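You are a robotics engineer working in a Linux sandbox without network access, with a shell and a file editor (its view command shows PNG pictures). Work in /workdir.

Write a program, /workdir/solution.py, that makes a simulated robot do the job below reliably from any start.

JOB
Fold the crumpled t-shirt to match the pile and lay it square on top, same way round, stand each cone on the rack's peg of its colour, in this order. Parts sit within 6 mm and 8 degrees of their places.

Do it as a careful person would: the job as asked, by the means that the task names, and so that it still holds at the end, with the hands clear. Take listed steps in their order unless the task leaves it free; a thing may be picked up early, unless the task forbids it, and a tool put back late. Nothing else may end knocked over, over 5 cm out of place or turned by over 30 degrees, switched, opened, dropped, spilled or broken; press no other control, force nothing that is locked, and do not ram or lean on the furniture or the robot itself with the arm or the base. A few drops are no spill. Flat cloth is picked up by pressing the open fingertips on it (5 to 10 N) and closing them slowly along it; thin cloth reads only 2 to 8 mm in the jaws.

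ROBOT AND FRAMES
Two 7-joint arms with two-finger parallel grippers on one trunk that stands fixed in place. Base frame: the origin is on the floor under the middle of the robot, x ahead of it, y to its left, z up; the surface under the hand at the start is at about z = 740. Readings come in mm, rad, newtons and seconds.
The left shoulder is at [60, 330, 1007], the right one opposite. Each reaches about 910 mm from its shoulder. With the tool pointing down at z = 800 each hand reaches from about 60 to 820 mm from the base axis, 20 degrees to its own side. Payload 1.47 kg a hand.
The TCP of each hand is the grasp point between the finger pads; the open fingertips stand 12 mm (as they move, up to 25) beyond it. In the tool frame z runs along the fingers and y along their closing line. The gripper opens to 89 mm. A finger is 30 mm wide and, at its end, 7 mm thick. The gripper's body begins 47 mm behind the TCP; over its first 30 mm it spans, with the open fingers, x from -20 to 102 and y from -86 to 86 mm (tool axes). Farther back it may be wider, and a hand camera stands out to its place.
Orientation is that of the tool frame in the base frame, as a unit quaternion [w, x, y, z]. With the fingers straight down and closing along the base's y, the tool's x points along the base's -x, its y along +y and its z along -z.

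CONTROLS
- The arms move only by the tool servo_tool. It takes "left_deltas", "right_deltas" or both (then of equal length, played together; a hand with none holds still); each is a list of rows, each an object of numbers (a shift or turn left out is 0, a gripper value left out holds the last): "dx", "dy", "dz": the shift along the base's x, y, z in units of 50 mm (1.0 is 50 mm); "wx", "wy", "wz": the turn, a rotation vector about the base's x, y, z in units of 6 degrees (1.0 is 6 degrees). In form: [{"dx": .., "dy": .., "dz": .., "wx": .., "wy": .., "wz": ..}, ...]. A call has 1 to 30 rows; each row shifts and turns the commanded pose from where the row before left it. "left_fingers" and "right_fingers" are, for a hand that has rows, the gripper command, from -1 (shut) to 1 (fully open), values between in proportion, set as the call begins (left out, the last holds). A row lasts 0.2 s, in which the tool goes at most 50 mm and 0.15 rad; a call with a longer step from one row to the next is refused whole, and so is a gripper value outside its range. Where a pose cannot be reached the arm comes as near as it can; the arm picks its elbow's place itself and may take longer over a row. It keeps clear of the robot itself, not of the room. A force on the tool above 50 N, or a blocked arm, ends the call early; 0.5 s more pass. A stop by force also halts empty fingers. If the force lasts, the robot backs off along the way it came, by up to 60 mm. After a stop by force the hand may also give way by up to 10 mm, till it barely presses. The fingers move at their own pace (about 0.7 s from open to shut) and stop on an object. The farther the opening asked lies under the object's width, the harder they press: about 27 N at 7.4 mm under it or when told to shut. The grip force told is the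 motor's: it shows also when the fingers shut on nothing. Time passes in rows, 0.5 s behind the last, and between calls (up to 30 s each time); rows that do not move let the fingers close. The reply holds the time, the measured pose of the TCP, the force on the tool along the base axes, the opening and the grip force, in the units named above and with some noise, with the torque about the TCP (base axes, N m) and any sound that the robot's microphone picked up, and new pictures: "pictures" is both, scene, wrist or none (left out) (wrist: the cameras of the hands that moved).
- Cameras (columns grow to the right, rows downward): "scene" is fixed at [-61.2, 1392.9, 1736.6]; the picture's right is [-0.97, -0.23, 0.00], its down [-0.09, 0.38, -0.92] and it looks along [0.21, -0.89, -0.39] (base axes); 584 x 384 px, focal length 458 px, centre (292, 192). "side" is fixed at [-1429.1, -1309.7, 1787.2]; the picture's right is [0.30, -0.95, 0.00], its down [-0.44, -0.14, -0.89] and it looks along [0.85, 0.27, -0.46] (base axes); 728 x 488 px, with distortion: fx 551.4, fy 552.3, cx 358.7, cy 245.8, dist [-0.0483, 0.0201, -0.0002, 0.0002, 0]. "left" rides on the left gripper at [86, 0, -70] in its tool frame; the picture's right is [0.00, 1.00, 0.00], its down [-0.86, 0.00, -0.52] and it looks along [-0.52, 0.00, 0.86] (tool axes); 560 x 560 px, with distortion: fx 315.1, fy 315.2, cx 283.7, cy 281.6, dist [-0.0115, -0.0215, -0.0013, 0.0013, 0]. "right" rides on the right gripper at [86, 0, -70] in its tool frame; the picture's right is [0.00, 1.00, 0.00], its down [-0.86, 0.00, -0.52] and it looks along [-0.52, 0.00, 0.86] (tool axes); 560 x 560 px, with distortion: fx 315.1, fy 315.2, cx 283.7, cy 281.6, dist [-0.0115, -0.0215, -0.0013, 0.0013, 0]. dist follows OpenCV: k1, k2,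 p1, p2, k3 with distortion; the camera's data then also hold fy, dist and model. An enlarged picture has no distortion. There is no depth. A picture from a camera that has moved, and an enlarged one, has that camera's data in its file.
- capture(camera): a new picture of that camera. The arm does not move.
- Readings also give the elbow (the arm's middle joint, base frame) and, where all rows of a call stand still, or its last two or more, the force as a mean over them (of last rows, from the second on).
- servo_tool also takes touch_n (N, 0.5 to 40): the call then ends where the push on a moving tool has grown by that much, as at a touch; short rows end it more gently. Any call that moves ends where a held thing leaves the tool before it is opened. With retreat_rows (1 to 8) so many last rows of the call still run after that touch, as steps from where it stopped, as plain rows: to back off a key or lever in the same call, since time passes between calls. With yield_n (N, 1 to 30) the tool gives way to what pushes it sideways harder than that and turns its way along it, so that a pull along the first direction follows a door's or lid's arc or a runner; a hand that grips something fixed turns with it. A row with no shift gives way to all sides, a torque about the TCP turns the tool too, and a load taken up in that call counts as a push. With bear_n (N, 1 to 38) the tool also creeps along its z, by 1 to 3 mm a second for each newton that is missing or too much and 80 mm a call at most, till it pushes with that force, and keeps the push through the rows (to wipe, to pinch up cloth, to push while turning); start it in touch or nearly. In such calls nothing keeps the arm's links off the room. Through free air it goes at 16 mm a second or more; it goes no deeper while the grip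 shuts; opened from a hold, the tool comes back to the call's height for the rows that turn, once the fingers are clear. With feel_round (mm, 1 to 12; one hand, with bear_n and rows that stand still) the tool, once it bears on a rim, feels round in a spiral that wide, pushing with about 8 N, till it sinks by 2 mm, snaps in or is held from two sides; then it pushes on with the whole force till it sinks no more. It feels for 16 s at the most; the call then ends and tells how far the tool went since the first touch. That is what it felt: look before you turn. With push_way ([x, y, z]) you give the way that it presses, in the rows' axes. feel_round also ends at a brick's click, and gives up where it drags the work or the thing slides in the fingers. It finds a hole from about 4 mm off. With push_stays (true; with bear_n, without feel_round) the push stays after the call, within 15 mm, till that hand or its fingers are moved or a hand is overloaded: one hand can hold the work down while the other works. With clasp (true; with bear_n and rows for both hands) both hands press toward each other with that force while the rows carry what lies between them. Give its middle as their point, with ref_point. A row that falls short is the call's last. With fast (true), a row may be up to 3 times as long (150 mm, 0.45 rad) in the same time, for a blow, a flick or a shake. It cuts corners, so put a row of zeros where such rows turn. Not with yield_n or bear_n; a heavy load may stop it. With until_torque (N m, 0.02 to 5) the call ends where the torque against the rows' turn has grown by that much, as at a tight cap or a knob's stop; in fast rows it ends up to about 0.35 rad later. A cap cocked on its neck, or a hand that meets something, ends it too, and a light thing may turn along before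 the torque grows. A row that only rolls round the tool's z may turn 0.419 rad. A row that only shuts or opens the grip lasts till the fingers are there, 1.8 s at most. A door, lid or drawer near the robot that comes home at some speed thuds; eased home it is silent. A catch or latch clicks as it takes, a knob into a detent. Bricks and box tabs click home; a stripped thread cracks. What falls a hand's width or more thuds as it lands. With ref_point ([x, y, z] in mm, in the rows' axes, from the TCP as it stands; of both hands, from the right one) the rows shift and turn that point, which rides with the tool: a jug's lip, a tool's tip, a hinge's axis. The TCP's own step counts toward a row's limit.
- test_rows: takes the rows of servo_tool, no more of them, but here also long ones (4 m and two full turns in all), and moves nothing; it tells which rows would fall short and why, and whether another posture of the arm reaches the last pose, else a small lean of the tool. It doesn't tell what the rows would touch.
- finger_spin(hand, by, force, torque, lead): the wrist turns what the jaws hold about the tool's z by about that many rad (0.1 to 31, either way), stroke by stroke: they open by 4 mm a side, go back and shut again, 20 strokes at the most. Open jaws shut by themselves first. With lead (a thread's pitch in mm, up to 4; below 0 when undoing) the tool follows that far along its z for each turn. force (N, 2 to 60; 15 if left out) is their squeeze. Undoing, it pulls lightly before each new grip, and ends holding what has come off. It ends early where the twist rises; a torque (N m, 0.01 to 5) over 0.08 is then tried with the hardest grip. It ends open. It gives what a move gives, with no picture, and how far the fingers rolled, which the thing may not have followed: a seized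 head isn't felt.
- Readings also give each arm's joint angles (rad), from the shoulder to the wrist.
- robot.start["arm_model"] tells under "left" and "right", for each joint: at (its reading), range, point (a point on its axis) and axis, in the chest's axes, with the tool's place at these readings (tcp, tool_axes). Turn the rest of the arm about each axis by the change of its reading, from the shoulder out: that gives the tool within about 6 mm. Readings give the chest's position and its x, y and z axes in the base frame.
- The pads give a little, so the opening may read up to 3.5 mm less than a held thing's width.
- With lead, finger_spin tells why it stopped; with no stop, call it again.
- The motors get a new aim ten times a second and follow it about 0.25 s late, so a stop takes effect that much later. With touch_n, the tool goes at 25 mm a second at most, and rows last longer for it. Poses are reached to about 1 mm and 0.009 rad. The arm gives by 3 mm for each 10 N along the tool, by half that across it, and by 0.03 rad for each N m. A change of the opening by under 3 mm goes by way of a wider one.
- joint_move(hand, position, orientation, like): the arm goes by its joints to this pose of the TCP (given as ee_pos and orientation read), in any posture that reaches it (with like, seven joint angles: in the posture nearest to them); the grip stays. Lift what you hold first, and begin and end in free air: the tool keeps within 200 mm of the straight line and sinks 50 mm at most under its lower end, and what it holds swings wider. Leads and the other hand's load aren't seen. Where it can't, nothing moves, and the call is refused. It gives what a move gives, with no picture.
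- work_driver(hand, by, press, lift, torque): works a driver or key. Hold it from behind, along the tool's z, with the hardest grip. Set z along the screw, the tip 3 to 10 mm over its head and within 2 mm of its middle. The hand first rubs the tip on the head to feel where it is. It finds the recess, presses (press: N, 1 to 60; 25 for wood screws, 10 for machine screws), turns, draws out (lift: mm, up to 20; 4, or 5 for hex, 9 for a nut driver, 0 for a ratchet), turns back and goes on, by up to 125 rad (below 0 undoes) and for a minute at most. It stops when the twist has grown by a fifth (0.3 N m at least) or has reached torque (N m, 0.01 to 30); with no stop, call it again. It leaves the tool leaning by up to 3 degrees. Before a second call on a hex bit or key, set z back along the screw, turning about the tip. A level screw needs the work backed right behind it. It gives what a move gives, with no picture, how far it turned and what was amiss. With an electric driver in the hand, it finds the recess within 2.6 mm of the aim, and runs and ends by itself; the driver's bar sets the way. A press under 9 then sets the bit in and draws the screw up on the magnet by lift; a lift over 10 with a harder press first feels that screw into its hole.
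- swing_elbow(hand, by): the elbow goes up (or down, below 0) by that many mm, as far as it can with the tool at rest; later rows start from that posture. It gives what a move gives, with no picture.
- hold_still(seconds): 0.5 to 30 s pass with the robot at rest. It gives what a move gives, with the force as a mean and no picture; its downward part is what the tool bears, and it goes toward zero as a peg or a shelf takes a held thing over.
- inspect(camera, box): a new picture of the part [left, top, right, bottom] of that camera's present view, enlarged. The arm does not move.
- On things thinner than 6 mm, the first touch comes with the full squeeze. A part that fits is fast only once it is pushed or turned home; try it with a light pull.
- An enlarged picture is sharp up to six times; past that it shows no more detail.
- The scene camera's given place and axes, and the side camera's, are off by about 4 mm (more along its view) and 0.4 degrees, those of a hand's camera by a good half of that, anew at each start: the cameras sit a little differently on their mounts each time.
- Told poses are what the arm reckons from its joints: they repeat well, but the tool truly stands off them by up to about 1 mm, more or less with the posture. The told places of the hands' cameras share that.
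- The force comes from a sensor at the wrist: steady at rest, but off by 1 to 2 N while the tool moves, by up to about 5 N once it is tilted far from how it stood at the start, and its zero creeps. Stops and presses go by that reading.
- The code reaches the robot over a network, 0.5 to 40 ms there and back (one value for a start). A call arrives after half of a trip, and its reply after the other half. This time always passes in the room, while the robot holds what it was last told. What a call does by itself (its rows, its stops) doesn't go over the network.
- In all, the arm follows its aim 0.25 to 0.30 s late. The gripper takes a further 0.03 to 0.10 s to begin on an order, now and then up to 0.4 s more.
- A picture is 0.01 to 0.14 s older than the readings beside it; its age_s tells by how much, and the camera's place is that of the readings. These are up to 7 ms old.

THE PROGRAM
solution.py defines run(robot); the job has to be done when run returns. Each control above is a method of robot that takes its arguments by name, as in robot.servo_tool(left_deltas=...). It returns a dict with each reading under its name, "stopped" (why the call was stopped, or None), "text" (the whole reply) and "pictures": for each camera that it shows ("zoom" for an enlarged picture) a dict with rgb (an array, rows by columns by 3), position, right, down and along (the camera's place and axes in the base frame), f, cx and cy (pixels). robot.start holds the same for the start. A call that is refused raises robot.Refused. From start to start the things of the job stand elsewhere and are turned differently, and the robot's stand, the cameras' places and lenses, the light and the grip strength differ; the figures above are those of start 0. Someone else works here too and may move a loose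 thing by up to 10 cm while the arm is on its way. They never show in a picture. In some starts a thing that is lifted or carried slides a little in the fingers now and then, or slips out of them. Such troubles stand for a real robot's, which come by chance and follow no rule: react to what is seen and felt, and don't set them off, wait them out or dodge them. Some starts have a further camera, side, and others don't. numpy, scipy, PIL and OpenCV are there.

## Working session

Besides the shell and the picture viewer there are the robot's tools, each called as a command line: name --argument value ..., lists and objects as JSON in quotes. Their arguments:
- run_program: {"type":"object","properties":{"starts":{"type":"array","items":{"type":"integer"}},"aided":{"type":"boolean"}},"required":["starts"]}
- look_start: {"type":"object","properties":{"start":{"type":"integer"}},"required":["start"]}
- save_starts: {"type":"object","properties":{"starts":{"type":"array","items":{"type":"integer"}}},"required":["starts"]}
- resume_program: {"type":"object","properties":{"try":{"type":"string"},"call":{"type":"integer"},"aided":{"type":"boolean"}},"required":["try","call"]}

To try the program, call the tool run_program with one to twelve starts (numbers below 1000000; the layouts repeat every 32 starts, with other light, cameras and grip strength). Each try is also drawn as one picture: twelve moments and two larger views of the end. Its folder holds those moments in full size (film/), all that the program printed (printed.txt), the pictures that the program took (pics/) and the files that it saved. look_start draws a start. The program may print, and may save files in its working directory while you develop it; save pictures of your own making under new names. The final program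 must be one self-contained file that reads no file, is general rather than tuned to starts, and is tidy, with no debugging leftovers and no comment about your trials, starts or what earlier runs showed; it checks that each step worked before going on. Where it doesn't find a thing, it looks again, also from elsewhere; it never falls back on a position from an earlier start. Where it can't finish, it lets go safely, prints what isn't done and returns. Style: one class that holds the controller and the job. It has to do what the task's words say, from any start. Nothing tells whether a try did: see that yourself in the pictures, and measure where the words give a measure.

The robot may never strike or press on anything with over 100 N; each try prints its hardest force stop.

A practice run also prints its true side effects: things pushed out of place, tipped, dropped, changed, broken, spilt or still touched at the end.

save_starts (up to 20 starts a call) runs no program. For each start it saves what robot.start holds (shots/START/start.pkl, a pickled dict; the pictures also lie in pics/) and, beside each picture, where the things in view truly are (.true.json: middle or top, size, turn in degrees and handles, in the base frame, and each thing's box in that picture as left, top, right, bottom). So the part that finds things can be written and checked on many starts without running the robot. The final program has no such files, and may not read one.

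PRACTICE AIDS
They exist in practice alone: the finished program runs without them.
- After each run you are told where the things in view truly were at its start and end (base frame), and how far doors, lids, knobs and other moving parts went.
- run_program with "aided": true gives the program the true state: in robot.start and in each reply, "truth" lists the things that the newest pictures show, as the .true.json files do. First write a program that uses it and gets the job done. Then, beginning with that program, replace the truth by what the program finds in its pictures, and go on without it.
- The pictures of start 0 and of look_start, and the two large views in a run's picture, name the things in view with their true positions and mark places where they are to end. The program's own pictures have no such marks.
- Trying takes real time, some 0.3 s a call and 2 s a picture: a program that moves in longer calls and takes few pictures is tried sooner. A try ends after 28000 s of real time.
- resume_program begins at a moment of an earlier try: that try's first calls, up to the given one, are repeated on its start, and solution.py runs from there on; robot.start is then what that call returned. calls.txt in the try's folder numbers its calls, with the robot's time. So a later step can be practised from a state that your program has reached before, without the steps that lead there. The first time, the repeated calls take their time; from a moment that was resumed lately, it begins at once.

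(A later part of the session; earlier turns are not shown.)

```bash
cd /workdir; cat src/40_cloth.py; cat exp/common.py exp/e7.py exp/dbg.py build.sh
```

```text
    # ---- handling cloth ----

    def pinch_pose(self, hand, point, closing, opening, camera=None, lean=0.0):
        """A pose that sets both fingertips down at a point: the tool leans only about its closing line."""
        camera = free_yaw(hand, point) if camera is None else camera
        choices = []
        for turn in np.arange(-1.5, 1.51, 0.1):
            yaw = camera + wrap(2 * (closing + turn + math.pi / 2 - camera)) / 2
            if abs(yaw - free_yaw(hand, point)) > 2.8:
                continue
            for tilt in np.arange(-0.9, 0.55, 0.05):
                toward = heading(yaw) * tilt
                contact = point[:2] + unit(toward) * 10 * min(1.0, abs(tilt) / 0.2)
                pose = resting(tip_pose([*contact, point[2]], yaw, toward, opening), opening)
                if reaches(hand, shifted(pose, dz=20)):
                    choices.append((abs(turn) + 1.3 * abs(tilt - lean), pose))
        if not choices:
            raise Trouble("the cloth is out of reach")
        return min(choices, key=lambda choice: choice[0])[1]

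    def pinch(self, poses, opening=PINCH):
        """Presses open fingertips on cloth and shuts them; tells which hands hold some."""
        fingers = dict.fromkeys(poses, opening)
        above = {hand: reach_pose(hand, [*(pose[:3] + tool_axes(pose)[:, 2] * 24)[:2], TABLE + 150], pose[3], pose[4:], opening)
                 for hand, pose in poses.items()}
        self.move({hand: [above[hand], shifted(pose, dz=30), pose] for hand, pose in poses.items()}, fingers=fingers)
        self.grip(fingers, rows=2, bear_n=7)
        self.grip(dict.fromkeys(poses, 0.0), bear_n=7)
        return [hand for hand in poses if self.holds_cloth(hand)]

    def holds_cloth(self, hand):
        return self.opening(hand) > 0.7

    def take(self, poses, opening=PINCH):
        """Pinches cloth with each of these hands, trying again with wider fingers where one missed."""
        missed = dict(poses)
        for wider in (0.0, 10.0, 22.0):
            held = self.pinch(missed, opening + wider)
            missed = {hand: pose for hand, pose in missed.items() if hand not in held}
            if not missed:
                return
        self.let_go(poses)
        raise Trouble("the cloth was not caught")

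    def carry(self, paths, speed=240.0, **options):
        """Moves held cloth and checks that it is still held."""
        reply = self.move(paths, speed, **options)
        if reply["stopped"] or not all(self.holds_cloth(hand) for hand in paths):
            self.lay_anyhow(paths)
            raise Trouble("the cloth got away")

    def lay_anyhow(self, hands):
        holding = [hand for hand in hands if self.holds_cloth(hand)]
        if holding:
            self.move({hand: reach_pose(hand, [self.edge + 300, self.lane + SIDE[hand] * 100 * (len(holding) - 1), TABLE + 90],
                                        self.pose(hand)[3]) for hand in holding})
        self.let_go(hands)

    def let_go(self, hands, way=(0.0, 0.0), opening=16.0):
        """Opens the fingers a little, strokes the cloth's edge along a way and rises."""
        self.grip(dict.fromkeys(hands, opening))
        paths = {}
        for hand in hands:
            tip, pose = self.tip(hand), self.pose(hand)
            paths[hand] = [reach_pose(hand, tip + step, pose[3], pose[4:], opening)
                           for step in ([*way, 0.0], [*np.multiply(way, 1.3), 30.0], [*np.multiply(way, 1.3), 170.0])]
        self.move(paths, 160.0)

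    # ---- spreading the shirt ----

    def drag_out(self, outline):
        """Draws the heap by a sleeve into the lane, which unravels it."""
        middle, way = outline.mean(0), heading(-0.7)
        cuffs = [(a, b) for a, b in self.straight_sides(outline, 70, 112, 0.13) if across(unit(a - b)) @ way > 0.55]
        if cuffs:
            a, b = max(cuffs, key=lambda cuff: (cuff[0] + cuff[1]) @ way)
            inward = across(unit(b - a))
            point = a + unit(b - a) * 15 + inward * 11
        else:
            point = outline[np.argmax(outline @ heading(-1.1))]
            inward = unit(middle - point)
            point = point + inward * 14
        pose = self.pinch_pose("left", np.r_[point, TABLE + 3], bearing(inward), PINCH)
        self.travel({"left": reach_pose("left", [*point, TABLE + 230], pose[3])})
        self.take({"left": pose})
        via = np.array([max(self.pile[0][0] + 250, point[0] - 100), self.pile[0][1] - 270])
        goal = np.array([self.edge + 120, self.lane - 110])
        yaw = pose[3] + wrap(bearing(via - goal) - bearing(inward))
        self.carry({"left": [shifted(self.pose("left"), dz=15),
                             reach_pose("left", [*via, TABLE + 30], (pose[3] + yaw) / 2),
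                             reach_pose("left", [*(goal + unit(via - goal) * 30), TABLE + 30], yaw),
                             resting(reach_pose("left", [*goal, TABLE + 5], yaw), 0.0)]})
        self.let_go(["left"], unit(goal - via) * 20)
        return goal

    def both(self, x, y, z, span, yaw, inward):
        return {hand: resting(reach_pose(hand, [x, y + side * span / 2, z], side * yaw, (0.0, -side * inward)), 0.0)
                for hand, side in SIDE.items()}

    def carry_both(self, stations, speed=240.0, **options):
        self.carry({hand: [station[hand] for station in stations] for hand in HANDS}, speed, **options)

    def stretch(self, station, span, step, widest):
        """Draws the hands apart till the cloth between them is taut."""
        while span < widest and self.state["right_ft_force"][1] - self.state["left_ft_force"][1] < self.slack + 2.5:
            span += step
            self.carry_both([station(span)], rest=2)
        return span

    def corner_pinch(self, hand, outline, corner, inward=None):
        if inward is None:
            inward = unit(outline[np.linalg.norm(outline - corner, axis=1) < 35].mean(0) - corner)
        return self.pinch_pose(hand, np.r_[corner + inward * 17, TABLE + 3], bearing(inward), PINCH)

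    def approach(self, poses):
        self.travel({hand: reach_pose(hand, [*pose[:2], TABLE + 230], pose[3], pose[4:]) for hand, pose in poses.items()})

    def lay_by_sleeves(self, outline, near):
        """Lifts the shirt by both sleeves and lays it out away from the robot, which frees its hem."""
        corners = outline[self.corners(outline)]
        first = min(corners, key=lambda corner: np.linalg.norm(corner - near))
        second = max(corners, key=lambda corner: np.linalg.norm(corner - first) + 0.15 * corner[0])
        poses = {"right": self.corner_pinch("right", outline, first), "left": self.corner_pinch("left", outline, second)}
        self.approach(poses)
        self.take(poses)
        start, y = max(self.edge + 20, 235.0), self.wide_lane

        def hanging(span):
            return self.both(start, y, TABLE + 365, span, math.pi, 0.3)

        rise = {hand: reach_pose(hand, self.tip(hand) + [0, 0, 150], self.pose(hand)[3]) for hand in HANDS}
        self.carry_both([rise, self.both(start + 130, y, TABLE + 365, 390, math.pi, 0.3), hanging(405)], rest=2)
        self.slack = self.state["right_ft_force"][1] - self.state["left_ft_force"][1]
        span = self.stretch(hanging, 410, 15, 480)
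        self.carry_both([self.both(start + 60, y, TABLE + 290, span, math.pi, 0.3),
                         self.both(start + 370, y, TABLE + 45, span, math.pi, 0.3),
                         self.both(start + 400, y, TABLE + 8, span - 10, math.pi, 0.3)])
        self.let_go(HANDS)

    def lay_by_hem(self, left, right):
        """Lifts the shirt by its hem corners and lays it out flat with the collar next to the robot."""
        along = unit(left - right)
        inward = -across(along)
        poses = {hand: self.pinch_pose(hand, np.r_[corner - SIDE[hand] * along * 16 + inward * 11, TABLE + 3],
                                       bearing(inward), PINCH, SIDE[hand] * 1.3 * math.pi)
                 for hand, corner in zip(HANDS, (left, right))}
        self.approach(poses)
        self.take(poses)
        span = np.linalg.norm(left - right) - 32
        start, yaw = max(self.edge - 50, 200.0), 1.5 * math.pi
        end = max(self.edge + 435, start + 470)

        def hanging(span):
            return self.both(start, self.lane, TABLE + 455, span, yaw, 0.1)

        self.carry_both([self.both(start + 170, self.lane, TABLE + 170, span - 8, yaw, 0.1),
                         self.both(start + 170, self.lane, TABLE + 455, span - 12, yaw, 0.1), hanging(span - 12)], rest=2)
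        self.slack = self.state["right_ft_force"][1] - self.state["left_ft_force"][1]
        span = self.stretch(hanging, span - 6, 8, 290)
        self.carry_both([self.both(start + 110, self.lane, TABLE + 385, span, yaw, 0.1),
                         self.both(end - 45, self.far_lane, TABLE + 50, span, yaw, 0.1),
                         self.both(end - 15, self.far_lane, TABLE + 12, span, yaw, 0.1),
                         self.both(end, self.far_lane, TABLE + 5, span, yaw, 0.1)])
        self.let_go(HANDS, (22.0, 0.0))
        return np.array([end + 10 - SHIRT_LENGTH, self.lane])

    # ---- folding ----

    def turn_over(self, arcs, way, layers):
        """Turns held edges over: each hand follows an arc given by its middle, its half chord, its height and its last lean."""
        paths = {}
        for hand, (middle, half, height, lean) in arcs.items():
            pose, paths[hand] = self.pose(hand), []
            for share in (0.2, 0.36, 0.5, 0.64, 0.78, 0.9, 1.0):
                point = middle - half * math.cos(share * math.pi)
                z = TABLE + 3 + 2.0 * layers * share + height * math.sin(share * math.pi)
                paths[hand].append(resting(reach_pose(hand, [*point, z], pose[3], pose[4:] + (lean - pose[4:]) * share), 0.0))
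        self.carry(paths, 200.0)
        self.let_go(arcs, way * self.stroke)

    def fold_side(self, hand, frame, seen, flat, layers):
        """Folds a side inward by a point that lies at one place and would lie at another on the flat shirt."""
        collar, way = frame
        outward = across(way) * SIDE[hand]
        pose = self.pinch_pose(hand, np.r_[collar + way * seen[0] + outward * seen[1], TABLE + 3], bearing(outward), PINCH)
        self.approach({hand: pose})
        self.take({hand: pose})
        radius = flat[1] - self.half_fold
        middle = collar + way * flat[0] + outward * self.half_fold
        self.turn_over({hand: (middle, -outward * radius, self.arc * radius, outward * self.fold_lean)}, -outward, layers)

    @staticmethod
    def in_frame(frame, points, side=1.0):
        return (points - frame[0]) @ np.array([frame[1], across(frame[1]) * side]).T

    def fold_sleeves(self, outline, frame):
        for hand, side in SIDE.items():
            flat = self.in_frame(frame, outline, side)
            tips = [tip for tip in flat[self.corners(outline)] if tip[1] > 165 and 70 < tip[0] < 215]
            sleeve = flat[(flat[:, 0] > 70) & (flat[:, 0] < 215)]
            tip = min(tips, key=lambda tip: abs(tip[0] - 120) - 0.5 * tip[1]) if tips else sleeve[np.argmax(sleeve[:, 1])]
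            inward = unit(flat[np.linalg.norm(flat - tip, axis=1) < 35].mean(0) - tip)
            self.fold_side(hand, frame, tip + inward * 17, (127.0, 229.0), 4 if hand == "left" else 6)

    def fold_hem_corners(self, outline, frame):
        for hand, side in SIDE.items():
            flat = self.in_frame(frame, outline, side)
            tip = flat[np.argmax(flat @ [1.0, 0.8])]
            self.fold_side(hand, frame, tip - [20, 11], (tip[0] - 20, SHIRT_WIDTH / 2 - 11), 3)

    def fold_hem(self, outline, frame):
        collar, way = frame
        flat = self.in_frame(frame, outline)
        poses, arcs = {}, {}
        for hand, side in SIDE.items():
            held = flat[abs(flat[:, 1] - side * 62) < 14][:, 0].max() - self.strip_depth
            aside = collar + across(way) * side * 62
            poses[hand] = self.pinch_pose(hand, np.r_[aside + way * held, TABLE + 6], bearing(way), 30.0, side * 1.5 * math.pi, 0.25)
            radius = held - self.fold_length
            arcs[hand] = (aside + way * self.fold_length, -way * radius, self.hem_arc * radius, (way - across(way) * side) * 0.25)
        self.approach(poses)
        self.take(poses, 30.0)
        self.turn_over(arcs, -way, 9)

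    def lay_on_pile(self, outline, frame):
        """Lifts the folded shirt by its fold and lays it on the pile, drawing it toward the robot so that its front comes up."""
        collar, way = frame
        flat = self.in_frame(frame, outline)
        fold = flat[abs(flat[:, 1]) < 20][:, 0].max()
        beside = flat[abs(flat[:, 0] - fold + 40) < 10][:, 1]
        point = collar + way * (fold - self.pack_depth) + across(way) * (beside.min() + beside.max()) / 2
        pose = self.pinch_pose("left", np.r_[point, TABLE + 16], bearing(way), self.pack_open, 0.5 * math.pi)
        self.approach({"left": pose})
        self.take({"left": pose}, self.pack_open)
        centre, ahead = self.pile
        yaw = pose[3] + wrap(bearing(ahead) - bearing(way))
        end = centre - ahead * (fold / 2 - 6)
        high = PILE_TOP + fold + 15

        def at(xy, z, turn=yaw):
            return resting(reach_pose("left", [*xy, z], turn), 0.0)

        self.carry({"left": [at(point - way * fold * 0.3, TABLE + fold * 0.65, pose[3]), at(point - way * fold * 0.5, high, pose[3]),
                             at(end + ahead * (fold + self.overshoot), high)]}, 160.0, rest=4, pictures="scene")
        self.carry({"left": [at(end + ahead * fold * 0.8, PILE_TOP + fold * 0.8), at(end + ahead * 30, PILE_TOP + 45), at(end, PILE_TOP + 10)]}, 130.0)
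        if self.unpinch:
            self.grip({"left": 0.0}, rows=2, bear_n=4)
            self.grip({"left": self.pack_open}, bear_n=4)
            self.let_go(["left"], -ahead * 15, self.pack_open)
        else:
            self.let_go(["left"], -ahead * 28, 24.0)
import pickle
def save(j, name, pic=None, centre=None, marks=(), half=300, z=743):
    pic = pic or j.lastpic
    centre = np.round(centre if centre is not None else [j.edge + 270, j.lane])
    top = j.top_view(pic, centre, half, z).copy()
    for p in marks:
        cv2.circle(top, tuple((p - centre + half)[::-1].astype(int).tolist()), 1, (255, 0, 0))
    cv2.imwrite(name + '.png', top[::-1, ::-1, ::-1])
    t = truth(j)
    log('==', name, t and {k: t[k] for k in ('centre', 'lies_open', 'top_z')})
_look = Job.look_at
def _look_dbg(self, *a, **k):
    self.lastpic = _look(self, *a, **k)
    return self.lastpic
Job.look_at = _look_dbg
def survey(j):
    T = list(j.state['truth'])
    j.edge = 200.0
    r = j.travel({'left': np.array([520, 350, 1190, math.pi, 0.27, 0]), 'right': np.array([520, -450, 1190, -math.pi, 0.27, 0])}, pictures='wrist')
    T += j.state['truth']
    first = r['pictures']['left']
    top = j.top_view(first, np.array([480., 350]), 420, PILE_TOP)
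    spots = sorted([np.argwhere(b).mean(0) + [60, -70] for b in j.blobs(j.teal(top), 8000)], key=lambda p: p[0])
    pic = j.look_at(spots[0], hand='left')
    j.pile = j.pile_in(pic, spots[0])
    j.edge = j.front_edge(pic, j.pile[0][1] - 200)
    j.lane = j.pile_box(0)[:, 1].min() - 250
    rack = [t for t in T if 'rack' in t['name']][0]
    a = math.radians(rack['yaw']); ry = rack['centre'][1] + max(abs(math.sin(a)) * 62 + abs(math.cos(a)) * 102, abs(math.sin(a)) * 102 + abs(math.cos(a)) * 62)
    j.wide_lane = float(np.clip(ry + 270, j.lane + 30, j.lane + 85))
    j.far_lane = max(j.lane, ry + 200)
    log('pile', j.pile, 'edge', j.edge, 'lane', j.lane, j.wide_lane, j.far_lane)
    return first
def run(robot):
    j = Job(robot)
    first = survey(j)
    var = int(np.argmin([np.linalg.norm(j.pile[0] - p) for p in ([481, 430], [457, 350], [369, 164], [350, 471], [420, 408], [417, 324], [428, 299], [453, 357], [360, 468], [430, 485], [494, 258], [417, 111])]))
    j.half_fold = 92
    j.fold_length = 224
    hem_first = [1, 1, 1, 1, 1, 1, 1, 1, 0, 0, 0, 1][var]
    j.arc = [0.95, 0.7, 0.95, 0.7, 1.05, 0.95, 0.5, 0.85, 0.95, 0.7, 0.85, 0.95][var]
    j.fold_lean = [0, 0, 0.4, 0.4, 0.4, 0.7, 0.4, 0.7, 0.4, 0.4, 0, 0.4][var]
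    j.stroke = [18, 18, 18, 18, 8, 8, 25, 25, 18, 18, 18, 0][var]
    j.strip_depth = 12
    j.hem_arc = [0.65, 0.9, 0.5, 0.65, 0.9, 0.5, 0.65, 0.9, 0.5, 0.65, 0.9, 0.65][var]
    j.pack_open = [34, 44, 34, 44, 56, 34, 44, 56, 34, 44, 56, 44][var]
    j.pack_depth = j.pack_open / 2 - 6
    j.overshoot = [40, 40, 10, 10, 40, 70, 70, 40, 10, 40, 70, 40][var]
    j.unpinch = var % 2
    log('variant', var)
    try:
        o = j.shirt_in(first)
        goal = j.drag_out(j.find_shirt(o.mean(0)))
        o = j.find_shirt(goal + [220, 170]); save(j, 'b_drag', centre=(o.min(0) + o.max(0)) / 2, marks=o[j.corners(o)])
        j.lay_by_sleeves(o, goal)
        o = j.find_shirt([j.edge + 290, j.wide_lane]); save(j, 'c_lay1', marks=o[j.corners(o)])
        left, right = min(j.straight_sides(o, 270, 325), key=lambda h: h[0][0] + h[1][0])
        collar = j.lay_by_hem(left, right)
        spot = [collar[0] + 240, j.lane]
        o = j.find_shirt(spot)
        frame = j.fit_shirt(o, collar, 0.0)
        save(j, 'd_lay2', marks=frame[0] + resampled(SHIRT, 8) @ np.array([frame[1], across(frame[1])]))
        box = frame[0] + resampled(np.array([[0, -94], [0, 94], [429, 94], [429, -94]]), 10) @ np.array([frame[1], across(frame[1])])
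        log('frame', frame)
        (j.fold_hem_corners if hem_first else j.fold_sleeves)(o, frame)
        o = j.find_shirt(spot); save(j, 'e_half', marks=box)
        (j.fold_sleeves if hem_first else j.fold_hem_corners)(o, frame)
        o = j.find_shirt(spot); save(j, 'f_sides', marks=box)
        j.fold_hem(o, frame)
        o = j.find_shirt([collar[0] + 150, j.lane]); save(j, 'g_pack', marks=box, centre=frame[0] + [115, 0], half=170, z=752)
        j.lay_on_pile(o, frame)
        j.look_at(j.pile[0], hand='left'); save(j, 'h_pile', centre=j.pile[0], half=170, z=PILE_TOP + 10, marks=resampled(j.pile_box(0)[[0, 2, 6, 4], :2], 10))
        j.travel({'left': reach_pose('left', [j.pile[0][0], j.pile[0][1] - 240, 860], 0.5 * math.pi, (0, 0.45))})
        cv2.imwrite('i_side.png', j.call('capture', camera='left')['pictures']['left']['rgb'][..., ::-1])
    except Trouble as e:
        log('TROUBLE', e); print(e)

import time as _time
_T0 = _time.time()
_LOG = open('log.txt', 'w')
def log(*a):
    print(*a, file=_LOG, flush=True)
_call = Job.call
def _dbg_call(self, control, **a):
    t = _time.time()
    r = _call(self, control, **a)
    self.ncall = getattr(self, 'ncall', 0) + 1
    if control != 'test_rows':
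        n = max([len(v) for k, v in a.items() if k.endswith('deltas')] + [0])
        s = '#%d %s%d t%.0f' % (self.ncall, control[:2], n, self.state['time'])
        for h in HANDS:
            if h + '_deltas' in a or a.get('hand') == h:
                p = self.pose(h)
                s += ' | %s %.0f,%.0f,%.0f y%.0f l%.0f,%.0f w%.1f F%.0f,%.0f,%.0f J%.1f,%.1f,%.1f' % (h[0].upper(), *p[:3], *np.degrees(p[3:]), self.opening(h), *self.state[h + '_ft_force'], *self.state[h + '_joint angles'][:3])
        extra = [l for l in r['text'].split('\n') if not l.startswith(('time', 'left_', 'right_', 'chest', 'left joints', 'right joints')) and 'it has an f' not in l]
        log(s, 'STOP ' + str(r['stopped'])[:90] if r['stopped'] else '', [e.replace(' hand out of reach, approached as far as the arm can', ' SHORT')[:100] for e in extra if not e.startswith(('stop', 'taken'))] or '')
    return r
Job.call = _dbg_call
def truth(j, name='teal t-shirt'):
    for t in j.state.get('truth', []):
        if t['name'] == name:
            return t
#!/bin/bash
# usage: build.sh exp/tail.py   (development build)  |  build.sh final
cd /workdir
if [ "$1" = final ]; then cat src/*.py > solution.py; else cat src/[0-8]*.py exp/dbg.py "$@" > solution.py; fi
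python3 -m py_compile solution.py && echo built; date
```

```bash
cd /workdir; cat dev/grid.py; ls runs | tail -30; ls runs/011_start5 runs/011_start5/pics; python3 dev/grid.py 011 260 b_drag c_lay1 d_lay2 e_half f_sides g_pack h_pile
```

```text
import sys,cv2,numpy as np,glob,os
# grid.py RUNPREFIX size name... : one row per start (T=1 env: one column per start)
runs=sorted(sum([glob.glob('/workdir/runs/'+p+'*') for p in sys.argv[1].split(',')],[]),key=lambda r:(r.split('/')[-1][:3],len(r),r)); size=int(sys.argv[2]); rows=[]
for run in runs:
    ims=[]
    for n in sys.argv[3:]:
        fs=sorted(glob.glob(f'{run}/pics/{n}.png')+glob.glob(f'{run}/{n}.png')+glob.glob(f'{run}/{n}.jpg'))
        for f in fs or [None]:
            o=np.zeros((size,size,3),np.uint8)
            if f:
                im=cv2.imread(f); s=size/max(im.shape[:2]); im=cv2.resize(im,None,fx=s,fy=s,interpolation=cv2.INTER_AREA if s<1 else cv2.INTER_CUBIC)
                o[:im.shape[0],:im.shape[1]]=im[:size,:size]; cv2.putText(o,run.split('start')[-1]+' '+os.path.basename(f)[:-4],(3,14),0,0.5,(0,255,255),1)
            ims.append(o)
    rows.append(ims)
n=max(map(len,rows)); rows=[r+[np.zeros((size,size,3),np.uint8)]*(n-len(r)) for r in rows]
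if os.environ.get('C'):
    c=int(os.environ['C']); f=sum(rows,[]); f+=[np.zeros((size,size,3),np.uint8)]*(-len(f)%c); rows=[f[i:i+c] for i in range(0,len(f),c)]
elif os.environ.get('T'): rows=list(zip(*rows))
out=np.vstack([np.hstack(r) for r in rows]); cv2.imwrite('/workdir/dev/v.jpg',out,[1,90]); print(out.shape)
009_start1
009_start13
009_start17
009_start18
009_start20
009_start21
009_start24
009_start26
009_start27
009_start28
009_start29
009_start31
010_start11
010_start14
010_start22
010_start5
010_start8
010_start9
011_start1
011_start11
011_start12
011_start13
011_start14
011_start17
011_start2
011_start22
011_start24
011_start5
011_start8
011_start9
runs/011_start5:
b_drag.png
c_lay1.png
calls.txt
film
film.png
log.txt
pics
printed.txt
solution.py

runs/011_start5/pics:
000_left.json
000_left.png
000_right.json
000_right.png
000_scene.json
000_scene.png
000_side.json
000_side.png
001_left.json
001_left.png
001_right.json
001_right.png
003_left.json
003_left.png
006_left.json
006_left.png
017_left.json
017_left.png
036_left.json
036_left.png
(3120, 1820, 3)
```

View /workdir/dev/v.jpg

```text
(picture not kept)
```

```bash
cd /workdir; for s in 2; do echo == $s; cat runs/011_start$s/log.txt | cut -c1-220; done; echo == 1; tail -18 runs/011_start1/log.txt | cut -c1-220; echo == 24; tail -24 runs/011_start24/log.txt | cut -c1-200; cat runs/011_start11/printed.txt
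```

```text
== 2
#1 se9 t2 | L 520,350,1190 y180 l16,-0 w88.8 F0,0,-0 J-0.0,-0.2,-0.0 | R 521,-450,1191 y-180 l16,-0 w88.8 F-0,-0,-0 J0.6,-0.2,-0.7  
#2 se4 t5 | L 366,302,1190 y180 l16,0 w88.8 F0,0,0 J-0.0,-0.7,0.1 | R 301,-620,1100 y-214 l-0,0 w88.8 F-0,0,0 J0.2,-0.6,-0.8  
#3 ca0 t5  
pile (array([426.42340088, 299.99984741]), array([ 0.99952998, -0.03065644])) edge 250.3 lane -47.965897715860166 -17.965897715860166 -47.965897715860166
variant 6
#4 se4 t7 | L 659,312,1192 y180 l15,0 w88.8 F0,0,0 J-0.0,0.3,0.1  
#5 ca0 t7  
#6 se3 t8 | L 741,212,998 y216 l7,-1 w88.8 F1,0,2 J0.2,0.7,0.0  
#7 se6 t10 | L 745,212,767 y215 l0,0 w23.6 F1,0,8 J0.2,1.0,0.0  
#8 se2 t11 | L 745,212,767 y215 l0,0 w24.0 F0,0,7 J0.2,1.0,0.0  
#9 se1 t17 | L 745,212,768 y215 l0,0 w6.5 F-1,0,7 J0.2,1.0,0.0  
#10 se15 t21 | L 370,-159,768 y121 l0,0 w3.1 F1,1,7 J0.7,0.7,0.4  
#11 se1 t23 | L 370,-159,768 y121 l0,0 w16.1 F-1,0,2 J0.7,0.7,0.4  
#12 se7 t25 | L 346,-171,932 y121 l0,1 w16.1 F0,0,-0 J0.7,0.4,0.5  
#13 se5 t27 | L 526,12,1190 y180 l15,-0 w88.8 F0,0,-0 J0.5,0.2,0.2  
#14 ca0 t27  
== b_drag {'centre': [523.0, -34.0, 756.0], 'lies_open': 0.42, 'top_z': 800.0}
#15 se6 t30 | L 703,65,995 y109 l7,-3 w88.8 F0,0,-0 J0.2,0.8,0.3 | R 356,-170,994 y-96 l-0,0 w88.8 F-0,-0,-0 J1.0,-0.5,-0.4  
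#16 se6 t32 | L 706,66,769 y109 l0,-0 w24.0 F0,-0,0 J0.3,1.1,0.3 | R 357,-169,769 y-96 l-0,-0 w23.6 F-1,-1,4 J1.1,0.0,-0.6  
#17 se2 t33 | L 707,66,768 y109 l0,-0 w24.0 F-1,1,5 J0.3,1.1,0.3 | R 358,-168,768 y-96 l0,-0 w23.6 F-1,-1,5 J1.1,0.0,-0.6  
#18 se1 t34 | L 707,66,767 y109 l0,-0 w2.4 F-1,1,7 J0.3,1.1,0.3 | R 358,-168,768 y-96 l0,-0 w1.6 F-0,-0,8 J1.1,0.0,-0.6  
#19 se22 t38 | L 448,167,1093 y169 l1,-15 w1.9 F-1,1,2 J0.0,-0.3,0.2 | R 391,-212,1096 y-166 l-0,14 w0.0 F-2,0,1 J0.7,-0.5,-0.4 STOP stopped in row 17 (right hand): the held thing left the tool; the commanded pose is now
#20 se8 t40 | L 553,-50,852 y168 l-0,-0 w1.9 F0,-0,1 J0.4,0.7,0.3  
#21 se1 t43 | L 553,-47,850 y168 l-1,0 w16.1 F-0,-0,0 J0.4,0.7,0.3 | R 392,-212,1093 y-167 l-0,15 w16.1 F-0,0,-0 J0.7,-0.5,-0.4  
#22 se7 t45 | L 553,-48,1019 y168 l-1,0 w16.1 F0,-0,-1 J0.4,0.6,0.4 | R 392,-212,1263 y-167 l-0,15 w16.1 F0,-0,-0 J0.7,-0.3,-0.4  
TROUBLE the cloth got away
== 1
#46 se1 t89 | L 432,260,771 y182 l0,-0 w2.3 F1,-1,6 J0.5,0.1,-0.3  
#47 se15 t93 | L 375,63,770 y182 l-1,23 w2.3 F1,-1,0 J0.7,0.4,0.1  
#48 se1 t94 | L 375,63,771 y182 l-1,23 w16.4 F0,-0,1 J0.7,0.4,0.1  
#49 se7 t96 | L 376,39,941 y182 l-1,23 w16.4 F0,-1,-1 J0.7,0.1,0.1  
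#50 se7 t99 | L 302,619,1101 y215 l-0,0 w16.4 F0,-0,-0 J0.4,-0.6,-0.9  
#51 se7 t102 | L 299,620,1100 y214 l-0,-0 w16.4 F0,-0,0 J0.4,-0.6,-0.9 | R 379,-76,994 y-179 l0,0 w15.6 F0,0,-0 J0.2,-0.3,0.5  
#52 se6 t104 | R 378,-75,768 y-178 l-0,-0 w23.8 F0,0,-0 J0.2,0.2,0.5  
#53 se2 t104 | R 378,-75,765 y-178 l0,-0 w23.8 F-3,0,8 J0.2,0.2,0.5  
#54 se1 t106 | R 378,-76,764 y-178 l0,-0 w0.0 F-0,-1,6 J0.2,0.2,0.5  
#55 se8 t109 | R 377,-75,766 y-179 l0,-0 w33.9 F0,-0,0 J0.2,0.2,0.5  
#56 se2 t110 | R 378,-74,765 y-179 l0,-0 w34.3 F-4,-1,10 J0.2,0.2,0.5  
#57 se1 t111 | R 378,-75,764 y-178 l0,0 w0.0 F0,0,1 J0.2,0.2,0.5 STOP stopped in row 1 (right hand): the force on the tool passed its limit at 50 N (the reading 
#58 se8 t113 | R 378,-75,768 y-178 l-0,-0 w46.0 F0,0,0 J0.2,0.2,0.5  
#59 se2 t114 | R 378,-75,764 y-178 l0,0 w46.0 F-1,-0,4 J0.2,0.2,0.5  
#60 se1 t115 | R 378,-75,765 y-178 l0,-0 w0.0 F0,0,0 J0.2,0.2,0.5 STOP stopped in row 1 (right hand): the force on the tool passed its limit at 50 N (the reading 
#61 se1 t116 | R 378,-75,765 y-178 l0,0 w16.0 F0,0,1 J0.2,0.2,0.5  
#62 se7 t118 | R 378,-75,935 y-178 l0,0 w16.0 F0,-0,-0 J0.1,-0.2,0.5  
TROUBLE the cloth was not caught
== 24
#45 ca0 t97  
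== d_lay2 {'centre': [602.0, -89.0, 745.0], 'lies_open': 0.9, 'top_z': 769.0}
frame (array([397.62792489, -75.95050288]), array([ 0.99882084, -0.04854816]))
#46 se7 t100 | L 568,64,994 y177 l-0,-0 w16.5 F0,-0,-0 J0.2,0.4,0.4 | R 302,-619,1100 y-214 l0,0 w88.8 F-0,0,0 J0.3,-0.6,-0.8  
#47 se6 t102 | L 570,64,771 y177 l0,-0 w24.3 F-2,-1,6 J0.2,0.6,0.3  
#48 se2 t103 | L 569,64,770 y177 l0,-0 w24.3 F-1,-0,7 J0.2,0.6,0.3  
#49 se1 t105 | L 569,64,770 y177 l0,-0 w3.3 F-0,-0,7 J0.2,0.6,0.3  
#50 se14 t108 | L 522,-127,773 y177 l-0,0 w2.7 F-0,0,3 J0.6,0.9,0.3  
#51 se1 t109 | L 521,-127,773 y177 l-0,-0 w15.6 F0,-1,2 J0.5,0.9,0.3  
#52 se7 t111 | L 520,-149,942 y177 l-0,-0 w15.9 F0,-0,0 J0.6,0.8,0.3  
#53 se10 t115 | L 300,620,1100 y214 l-0,0 w15.9 F-0,-0,-0 J-0.3,-0.4,-0.5  
#54 se5 t116 | L 299,621,1099 y214 l0,0 w15.9 F-0,-0,-0 J-0.3,-0.4,-0.5 | R 522,-290,993 y-183 l-0,-0 w88.8 F0,1,-0 J0.7,-0.0,-0.6  
#55 se6 t119 | R 521,-294,769 y-183 l0,0 w23.7 F0,0,0 J0.6,0.4,-0.6  
#56 se2 t120 | R 521,-294,765 y-183 l0,0 w23.7 F-1,0,4 J0.6,0.4,-0.5  
#57 se1 t121 | R 520,-293,764 y-183 l0,0 w0.0 F-2,0,4 J0.6,0.4,-0.5  
#58 se8 t123 | R 522,-292,766 y-183 l0,0 w33.9 F0,0,0 J0.7,0.4,-0.6  
#59 se2 t124 | R 522,-292,764 y-183 l0,0 w34.5 F-3,0,9 J0.7,0.4,-0.6  
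#60 se1 t125 | R 521,-291,764 y-183 l0,-0 w0.0 F-1,1,5 J0.7,0.4,-0.6  
#61 se8 t128 | R 522,-291,766 y-183 l0,-0 w45.6 F0,0,0 J0.7,0.4,-0.6  
#62 se2 t128 | R 522,-292,763 y-183 l0,-0 w45.6 F-3,-0,8 J0.7,0.4,-0.6  
#63 se1 t130 | R 522,-292,764 y-183 l-0,0 w0.0 F-3,-1,7 J0.7,0.4,-0.6  
#64 se1 t132 | R 522,-291,765 y-183 l0,-0 w15.6 F-0,1,3 J0.7,0.4,-0.6  
#65 se7 t133 | R 522,-292,932 y-183 l0,-0 w15.9 F-0,0,0 J0.8,0.0,-0.7  
TROUBLE the cloth was not caught
```

```bash
cd /workdir; cat runs/011_start11/log.txt | cut -c1-200; cat shots/0/pics/*left*.true.json 2>/dev/null | head -c 2500; ls shots/0 shots/0/pics
```

```text
#1 se9 t2 | L 520,350,1189 y180 l15,0 w88.7 F0,-0,-0 J0.2,-0.2,-0.2 | R 520,-451,1189 y-180 l15,0 w88.7 F0,-0,0 J0.6,-0.2,-0.7  
#2 se4 t5 | L 289,464,1190 y180 l16,0 w88.7 F-0,0,0 J0.0,-0.9,-0.3 | R 302,-619,1100 y-214 l0,-0 w88.7 F-0,-0,0 J0.2,-0.6,-0.8  
#3 ca0 t5  
pile (array([347.22665405, 467.56933594]), array([ 0.99984559, -0.01757276])) edge 198.89999999999998 lane 121.07184661107948 151.07184661107948 121.07184661107948
variant 3
#4 se4 t6 | L 603,535,1189 y180 l16,-0 w88.7 F0,0,-0 J0.1,0.3,-0.6  
#5 ca0 t6  
#6 se4 t9 | L 742,462,996 y254 l7,1 w88.7 F-0,0,-0 J0.1,0.9,-0.7  
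#7 se6 t11 | L 745,462,768 y254 l0,-0 w23.6 F0,1,2 J0.1,1.1,-0.6  
#8 se2 t12 | L 746,462,767 y254 l0,-0 w24.0 F-2,0,6 J0.1,1.2,-0.6  
#9 se1 t18 | L 746,462,767 y254 l0,-0 w5.6 F-1,-0,7 J0.1,1.2,-0.6  
#10 se20 t22 | L 319,9,768 y120 l0,0 w3.2 F2,1,7 J1.1,0.2,-0.2  
#11 se1 t24 | L 318,8,769 y120 l1,0 w16.0 F-0,0,0 J1.1,0.2,-0.2  
#12 se7 t26 | L 295,-2,934 y120 l0,0 w16.0 F-0,0,-0 J1.1,-0.2,-0.1  
#13 se5 t28 | L 475,180,1190 y180 l15,-0 w88.7 F0,-0,0 J0.8,-0.3,-0.3  
#14 ca0 t28  
== b_drag {'centre': [484.0, 134.0, 755.0], 'lies_open': 0.42, 'top_z': 802.0}
#15 se7 t30 | L 667,227,996 y109 l0,-0 w88.7 F-0,0,0 J0.5,0.5,-0.4 | R 312,-12,996 y-96 l0,0 w88.7 F-0,0,0 J1.1,-0.2,-0.1  
#16 se6 t33 | L 667,228,768 y110 l0,-0 w23.6 F-0,-1,3 J0.5,0.8,-0.4 | R 313,-10,769 y-96 l0,-0 w23.6 F-0,0,4 J1.0,0.2,-0.1  
#17 se2 t34 | L 668,228,767 y110 l0,-0 w24.0 F-1,-1,6 J0.5,0.8,-0.4 | R 313,-10,768 y-96 l0,-0 w24.0 F-1,-1,7 J1.0,0.2,-0.1  
#18 se1 t35 | L 669,229,767 y110 l1,0 w2.0 F-1,0,7 J0.5,0.8,-0.4 | R 314,-9,768 y-97 l0,0 w2.7 F1,0,6 J1.0,0.2,-0.1  
#19 se22 t41 | L 233,360,1126 y180 l-0,-17 w1.5 F-0,0,0 J0.2,-1.0,-0.4 | R 232,-59,1125 y-179 l-0,17 w2.7 F0,0,-0 J0.8,-0.7,0.0  
#20 se3 t42 | L 235,370,1130 y180 l-0,-17 w1.5 F-0,-0,-0 J0.2,-1.0,-0.4 | R 236,-69,1130 y-180 l-0,17 w2.7 F-0,0,-0 J0.8,-0.7,0.0  
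#21 se3 t43 | L 235,378,1130 y180 l0,-17 w1.5 F0,-0,-0 J0.2,-1.0,-0.4 | R 234,-75,1130 y-180 l0,17 w2.7 F0,1,-0 J0.8,-0.7,0.0  
#22 se3 t44 | L 234,386,1130 y180 l-0,-17 w1.5 F-0,-1,-0 J0.2,-1.0,-0.4 | R 235,-84,1129 y-180 l0,18 w2.7 F-0,1,-0 J0.8,-0.8,-0.0  
#23 se3 t46 | L 236,393,1130 y180 l-0,-17 w1.5 F-0,-2,0 J0.2,-1.0,-0.4 | R 236,-91,1130 y-180 l-0,17 w2.7 F-0,2,-0 J0.8,-0.8,-0.0  
#24 se12 t49 | L 634,388,773 y180 l0,-17 w1.5 F-1,-0,1 J0.3,0.8,-0.7 | R 634,-86,773 y-180 l-0,17 w2.7 F0,0,1 J0.6,0.7,-0.3  
#25 se1 t50 | L 634,389,773 y180 l0,-17 w15.6 F0,0,0 J0.3,0.8,-0.7 | R 634,-87,772 y-180 l0,17 w16.0 F0,0,0 J0.6,0.7,-0.3  
#26 se7 t52 | L 634,388,942 y180 l0,-17 w15.6 F0,-0,-0 J0.4,0.5,-0.8 | R 634,-87,942 y-180 l0,17 w16.0 F-0,0,-0 J0.6,0.5,-0.4  
#27 se8 t54 | L 426,153,1190 y180 l16,-0 w88.4 F1,0,0 J0.9,-0.4,-0.3 | R 300,-618,1100 y-214 l0,0 w16.0 F0,0,-0 J0.2,-0.6,-0.8  
#28 ca0 t54  
== c_lay1 {'centre': [558.0, 135.0, 747.0], 'lies_open': 0.74, 'top_z': 776.0}
#29 se7 t57 | L 348,240,994 y279 l0,-0 w88.7 F0,0,0 J0.5,-0.6,-0.2 | R 388,-32,996 y-262 l-0,-0 w16.0 F-0,0,0 J0.3,-0.1,0.5  
#30 se6 t59 | L 348,240,768 y279 l-0,-0 w24.5 F0,0,0 J0.5,-0.1,-0.2 | R 388,-31,768 y-262 l-0,0 w24.0 F-1,0,2 J0.3,0.3,0.4  
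#31 se2 t60 | L 351,240,766 y279 l0,-0 w24.8 F0,2,7 J0.5,-0.1,-0.2 | R 389,-31,767 y-262 l0,0 w24.0 F-1,0,6 J0.3,0.3,0.4  
#32 se1 t66 | L 350,239,767 y278 l0,0 w2.4 F2,1,6 J0.5,-0.1,-0.2 | R 390,-30,767 y-262 l0,0 w3.6 F1,0,7 J0.3,0.3,0.4  
#33 se16 t69 | L 198,255,1217 y270 l-1,-6 w2.4 F-0,0,-0 J0.5,-0.9,-0.1 | R 198,-13,1216 y-270 l-1,6 w3.2 F-0,0,-0 J0.3,-0.5,0.5  
#34 se3 t70 | L 199,262,1220 y270 l0,-6 w2.4 F-0,-0,-0 J0.5,-0.9,-0.1 | R 200,-20,1221 y-270 l0,6 w3.2 F-0,0,-0 J0.3,-0.5,0.5  
#35 se3 t72 | L 201,265,1221 y270 l-0,-6 w2.4 F0,-0,-0 J0.5,-0.9,-0.1 | R 200,-23,1220 y-270 l0,6 w3.2 F-0,0,-0 J0.3,-0.5,0.5  
#36 se3 t73 | L 200,269,1220 y270 l-0,-6 w2.4 F-0,-1,-0 J0.5,-0.9,-0.1 | R 200,-27,1220 y-270 l0,6 w3.2 F-0,1,-0 J0.3,-0.5,0.5  
#37 se16 t76 | L 670,270,770 y270 l0,-6 w2.4 F-1,-0,2 J0.4,0.8,-0.4 | R 670,-28,771 y-270 l-0,6 w3.6 F-0,1,1 J0.3,1.0,0.3  
#38 se1 t77 | L 670,270,770 y270 l0,-6 w16.3 F0,0,0 J0.4,0.8,-0.4 | R 670,-28,770 y-270 l-0,6 w15.6 F-0,0,0 J0.3,1.0,0.3  
#39 se7 t80 | L 699,270,941 y270 l0,-6 w16.3 F0,0,0 J0.3,0.7,-0.4 | R 697,-29,941 y-270 l3,7 w15.6 F0,0,0 J0.3,0.9,0.2  
#40 se9 t82 | R 298,-620,1099 y-214 l0,-0 w15.6 F-0,0,0 J-0.4,-0.4,-0.4  
#41 se5 t84 | L 427,121,1190 y180 l15,-0 w88.4 F0,0,-0 J0.7,-0.3,-0.1 | R 301,-619,1101 y-214 l0,0 w15.6 F-0,0,-0 J-0.4,-0.4,-0.4  
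#42 ca0 t84  
== d_lay2 {'centre': [467.0, 122.0, 746.0], 'lies_open': 0.9, 'top_z': 772.0}
frame (array([262.12388394, 119.03426393]), array([ 0.99999154, -0.00411277]))
#43 se4 t86 | L 665,267,997 y180 l0,-0 w88.7 F-0,0,2 J0.4,0.5,-0.4  
#44 se6 t88 | L 665,268,767 y180 l0,0 w24.5 F-1,0,3 J0.4,0.7,-0.3  
#45 se2 t88 | L 665,268,767 y180 l0,-0 w24.5 F-1,0,7 J0.4,0.7,-0.3  
#46 se1 t90 | L 666,267,767 y180 l0,-0 w2.0 F0,-1,6 J0.4,0.7,-0.3  
#47 se7 t92 | L 663,150,770 y180 l-0,23 w2.0 F-0,0,1 J0.7,1.0,-0.5  
#48 se1 t93 | L 663,150,770 y180 l-0,23 w16.0 F0,-0,2 J0.7,1.0,-0.5  
#49 se7 t95 | L 662,127,940 y180 l-0,23 w16.0 F-0,0,-0 J0.7,0.8,-0.5  
#50 se8 t98 | L 299,620,1100 y214 l0,-0 w16.0 F-0,0,1 J0.4,-0.7,-0.9 | R 665,-23,993 y-180 l3,1 w15.6 F0,1,-0 J0.3,0.8,0.3  
#51 se6 t100 | R 668,-26,770 y-180 l0,-0 w23.6 F-0,1,1 J0.3,1.0,0.3  
#52 se2 t100 | R 668,-26,767 y-180 l0,0 w23.6 F-1,0,5 J0.3,1.0,0.3  
#53 se1 t106 | R 668,-25,767 y-180 l0,0 w5.3 F-1,0,7 J0.3,1.0,0.3  
#54 se7 t108 | R 659,79,772 y-180 l16,-13 w3.2 F-0,-0,2 J0.7,1.1,0.1  
#55 se1 t109 | R 660,79,772 y-180 l15,-13 w16.0 F0,-0,3 J0.7,1.1,0.1  
#56 se7 t111 | R 657,100,939 y-180 l21,-9 w16.0 F0,-0,0 J0.7,0.9,0.1  
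#57 se10 t113 | R 300,-618,1099 y-214 l0,0 w16.0 F-0,0,0 J-0.0,-0.5,-0.7  
#58 se6 t116 | L 428,122,1191 y180 l15,-0 w88.7 F-0,0,0 J0.8,-0.3,-0.1 | R 301,-621,1101 y-214 l-0,-0 w16.0 F-0,0,-0 J-0.0,-0.5,-0.7  
#59 ca0 t116  
== e_half {'centre': [475.0, 124.0, 748.0], 'lies_open': 0.71, 'top_z': 773.0}
#60 se3 t117 | L 403,293,994 y180 l0,-0 w88.7 F-0,0,0 J0.7,-0.5,-0.5  
#61 se6 t119 | L 406,291,770 y180 l-0,0 w23.6 F-1,0,5 J0.7,0.0,-0.6  
#62 se2 t120 | L 406,291,770 y180 l-0,0 w23.6 F-2,0,7 J0.7,0.0,-0.6  
#63 se1 t125 | L 407,291,769 y180 l-0,0 w5.3 F-0,-2,7 J0.7,0.0,-0.6  
#64 se13 t129 | L 388,64,772 y180 l0,23 w4.8 F-0,-0,1 J1.0,0.4,-0.2  
#65 se1 t130 | L 387,64,772 y180 l0,23 w16.0 F0,0,0 J1.0,0.4,-0.2  
#66 se7 t132 | L 386,40,942 y180 l0,23 w16.0 F-0,0,-1 J1.0,0.1,-0.1  
#67 se7 t134 | L 300,620,1099 y214 l-0,-0 w16.0 F-0,0,0 J0.6,-0.8,-0.9  
#68 se7 t137 | L 302,620,1100 y214 l-0,-0 w16.0 F-0,0,0 J0.6,-0.8,-0.9 | R 396,-73,995 y-180 l-0,-0 w16.0 F-0,0,-0 J0.4,-0.2,0.2  
#69 se6 t140 | R 395,-71,768 y-180 l-0,0 w24.0 F0,-0,2 J0.4,0.2,0.2  
#70 se2 t140 | R 396,-70,767 y-180 l-0,0 w24.5 F-1,0,6 J0.4,0.2,0.2  
#71 se1 t142 | R 395,-69,767 y-180 l-0,0 w2.4 F-1,1,8 J0.4,0.2,0.2  
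#72 se12 t145 | R 388,171,775 y-180 l-0,-23 w2.4 F0,1,-0 J0.9,1.0,0.2  
#73 se1 t146 | R 388,171,775 y-180 l-0,-23 w16.3 F-0,1,0 J0.9,1.0,0.2  
#74 se7 t148 | R 387,192,947 y-180 l4,-17 w16.3 F0,1,0 J1.0,0.8,0.2  
#75 se10 t151 | R 299,-620,1100 y-215 l-0,0 w16.3 F-1,0,0 J0.3,-0.6,-0.8  
#76 se6 t153 | L 427,124,1191 y180 l16,0 w88.7 F-0,0,-0 J0.9,-0.3,-0.2 | R 302,-619,1100 y-214 l-0,-0 w16.3 F-0,0,0 J0.3,-0.6,-0.8  
#77 ca0 t153  
== f_sides {'centre': [474.0, 120.0, 749.0], 'lies_open': 0.49, 'top_z': 777.0}
#78 se9 t157 | L 693,178,994 y270 l-0,-14 w88.7 F-0,0,-0 J0.4,0.7,-0.5 | R 682,52,993 y-270 l6,18 w16.3 F-0,0,-0 J0.6,0.8,-0.2  
#79 se6 t159 | L 694,176,774 y270 l0,-14 w30.4 F-0,1,3 J0.5,0.9,-0.4 | R 684,59,772 y-270 l-0,14 w30.4 F-0,0,-0 J0.6,1.1,-0.1  
#80 se2 t160 | L 694,176,774 y270 l0,-14 w30.4 F-1,1,6 J0.5,0.9,-0.4 | R 685,60,771 y-270 l0,14 w30.4 F0,-0,5 J0.6,1.2,-0.1  
#81 se1 t161 | L 694,174,773 y270 l0,-14 w2.0 F-2,0,7 J0.5,0.9,-0.4 | R 685,62,770 y-270 l0,14 w2.7 F-2,-1,7 J0.6,1.2,-0.1  
#82 se18 t166 | L 278,184,783 y270 l3,-7 w2.0 F-0,0,-0 J0.7,-0.4,-0.2 | R 280,50,783 y-270 l14,14 w2.7 F0,-0,1 J1.3,0.2,-0.4  
#83 se1 t167 | L 278,184,783 y270 l3,-7 w15.6 F-0,0,0 J0.7,-0.4,-0.2 | R 280,49,782 y-270 l14,14 w15.6 F0,-0,0 J1.3,0.2,-0.4  
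#84 se7 t171 | L 254,184,952 y270 l3,-7 w15.6 F-0,0,-0 J0.7,-1.0,-0.1 | R 256,48,952 y-270 l14,14 w15.6 F0,-1,0 J3.0,0.9,-2.0  
#85 se8 t173 | R 300,-619,1101 y-214 l0,0 w15.6 F-0,0,0 J1.7,0.4,-2.7  
#86 se5 t175 | L 337,122,1189 y180 l16,0 w88.7 F-0,0,0 J1.1,-0.6,-0.2 | R 300,-620,1099 y-214 l0,-0 w15.6 F-0,0,-0 J1.7,0.4,-2.7  
#87 jo0 t179 | R 300,-620,1100 y-214 l-0,0 w15.6 F0,0,0 J-0.8,-0.3,-0.0  
#88 ca0 t179  
== g_pack {'centre': [384.0, 118.0, 755.0], 'lies_open': 0.27, 'top_z': 785.0}
#89 se5 t181 | L 459,112,994 y90 l-0,0 w88.7 F-1,0,-0 J1.5,-0.1,-0.9  
#90 se6 t183 | L 459,110,780 y90 l0,-0 w44.4 F-0,0,0 J1.3,0.4,-0.8  
#91 se2 t184 | L 459,110,774 y90 l0,-0 w44.4 F-1,0,1 J1.3,0.4,-0.8  
#92 se1 t190 | L 459,109,772 y90 l0,-0 w5.3 F-2,1,7 J1.3,0.4,-0.8  
#93 se27 t195 | L 470,466,1057 y89 l-0,-0 w4.8 F-0,0,-1 J1.3,-0.8,-1.1  
#94 se13 t199 | L 248,469,842 y89 l0,0 w4.4 F2,-0,3 J0.4,-1.3,-1.1  
#95 se2 t200 | L 248,469,842 y89 l0,0 w4.1 F2,-0,3 J0.4,-1.3,-1.1  
#96 se1 t201 | L 247,469,841 y89 l0,0 w44.0 F-1,0,1 J0.4,-1.3,-1.1  
#97 se1 t202 | L 247,469,841 y89 l0,0 w44.0 F-1,0,1 J0.4,-1.3,-1.1  
#98 se7 t204 | L 228,470,1011 y89 l0,0 w44.0 F-0,0,0 J0.5,-1.3,-0.6  
#99 se5 t206 | L 283,468,1191 y180 l15,0 w88.7 F-0,0,0 J0.1,-0.9,-0.3  
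#100 ca0 t206  
== h_pile {'centre': [330.0, 474.0, 824.0], 'lies_open': 0.28, 'top_z': 854.0}
#101 se6 t208 | L 346,216,880 y90 l0,26 w88.7 F-0,0,0 J0.6,-0.2,0.0  
#102 ca0 t208  
{"time_s": 0.0, "things": [{"name": "teal t-shirt", "centre": [755.0, 465.0, 772.0], "corners": [[665.0, 533.0, 744.0], [781.0, 340.0, 748.0], [845.0, 404.0, 742.0], [703.0, 575.0, 743.0]], "top_z": 851.0, "own_corners": [[677.0, 475.0, 741.0], [749.0, 470.0, 741.0], [786.0, 359.0, 741.0], [715.0, 550.0, 741.0]], "lies_open": 0.21, "neck": [834.0, 428.0, 745.0], "box": [400, 341, 561, 452]}, {"name": "peg rack", "centre": [604.0, -311.0, 768.0], "size": [205.0, 125.0, 56.0], "yaw": -151.0, "tilt": 0, "foot_top_z": [740.0, 796.0], "box": [-31, 278, 39, 375]}, {"name": "batch thread cone", "centre": [505.0, -545.0, 782.0], "size": [42.0, 42.0, 85.0], "yaw": -40.0, "tilt": 0, "foot_top_z": [740.0, 825.0]}, {"name": "batch thread cone", "centre": [346.0, -458.0, 788.0], "size": [41.0, 41.0, 85.0], "yaw": 17.0, "tilt": 0, "foot_top_z": [746.0, 831.0]}, {"name": "batch thread cone", "centre": [376.0, -222.0, 782.0], "size": [39.0, 39.0, 85.0], "yaw": 9.0, "tilt": 0, "foot_top_z": [740.0, 825.0]}, {"name": "batch thread cone", "centre": [310.0, -146.0, 782.0], "size": [38.0, 38.0, 85.0], "yaw": -31.0, "tilt": 0, "foot_top_z": [740.0, 825.0], "box": [-20, 42, -10, 70]}, {"name": "batch thread cone", "centre": [306.0, -356.0, 788.0], "size": [36.0, 36.0, 85.0], "yaw": -132.0, "tilt": 0, "foot_top_z": [746.0, 831.0]}, {"name": "folded teal t-shirt", "centre": [410.0, 373.0, 798.0], "size": [189.0, 229.0, 21.0], "yaw": -91.0, "tilt": 0, "foot_top_z": [787.0, 808.0], "box": [407, 6, 601, 277]}, {"name": "folded teal t-shirt", "centre": [414.0, 366.0, 777.0], "size": [189.0, 229.0, 21.0], "yaw": -90.0, "tilt":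 0, "foot_top_z": [764.0, 789.0], "box": [397, 14, 492, 266]}, {"name": "folded teal t-shirt", "centre": [415.0, 374.0, 756.0], "size": [189.0, 229.0, 21.0], "yaw": -93.0, "tilt": 0, "foot_top_z": [746.0, 767.0], "box": [395, 79, 447, 242]}, {"name": "t-shirt board", "centre": [414.0, 372.0, 743.0], "size": [220.0, 260.0, 6.0], "yaw": -92.0, "tilt": 0, "foot_top_z": [740.0, 746.0], "box": [370, -5, 601, 274]}, {"name": "thread board", "centre": [368.0, -372.0, 743.0], "size": [205.0, 125.0, 6.0], "yaw": -83.0, "tilt": 0, "foot_top_z": [740.0, 746.0]}]}shots/0:
pics
start.pkl

shots/0/pics:
000_left.json
000_left.png
000_left.true.json
000_right.json
000_right.png
000_right.true.json
000_scene.json
000_scene.png
000_scene.true.json
000_side.json
000_side.png
000_side.true.json
```

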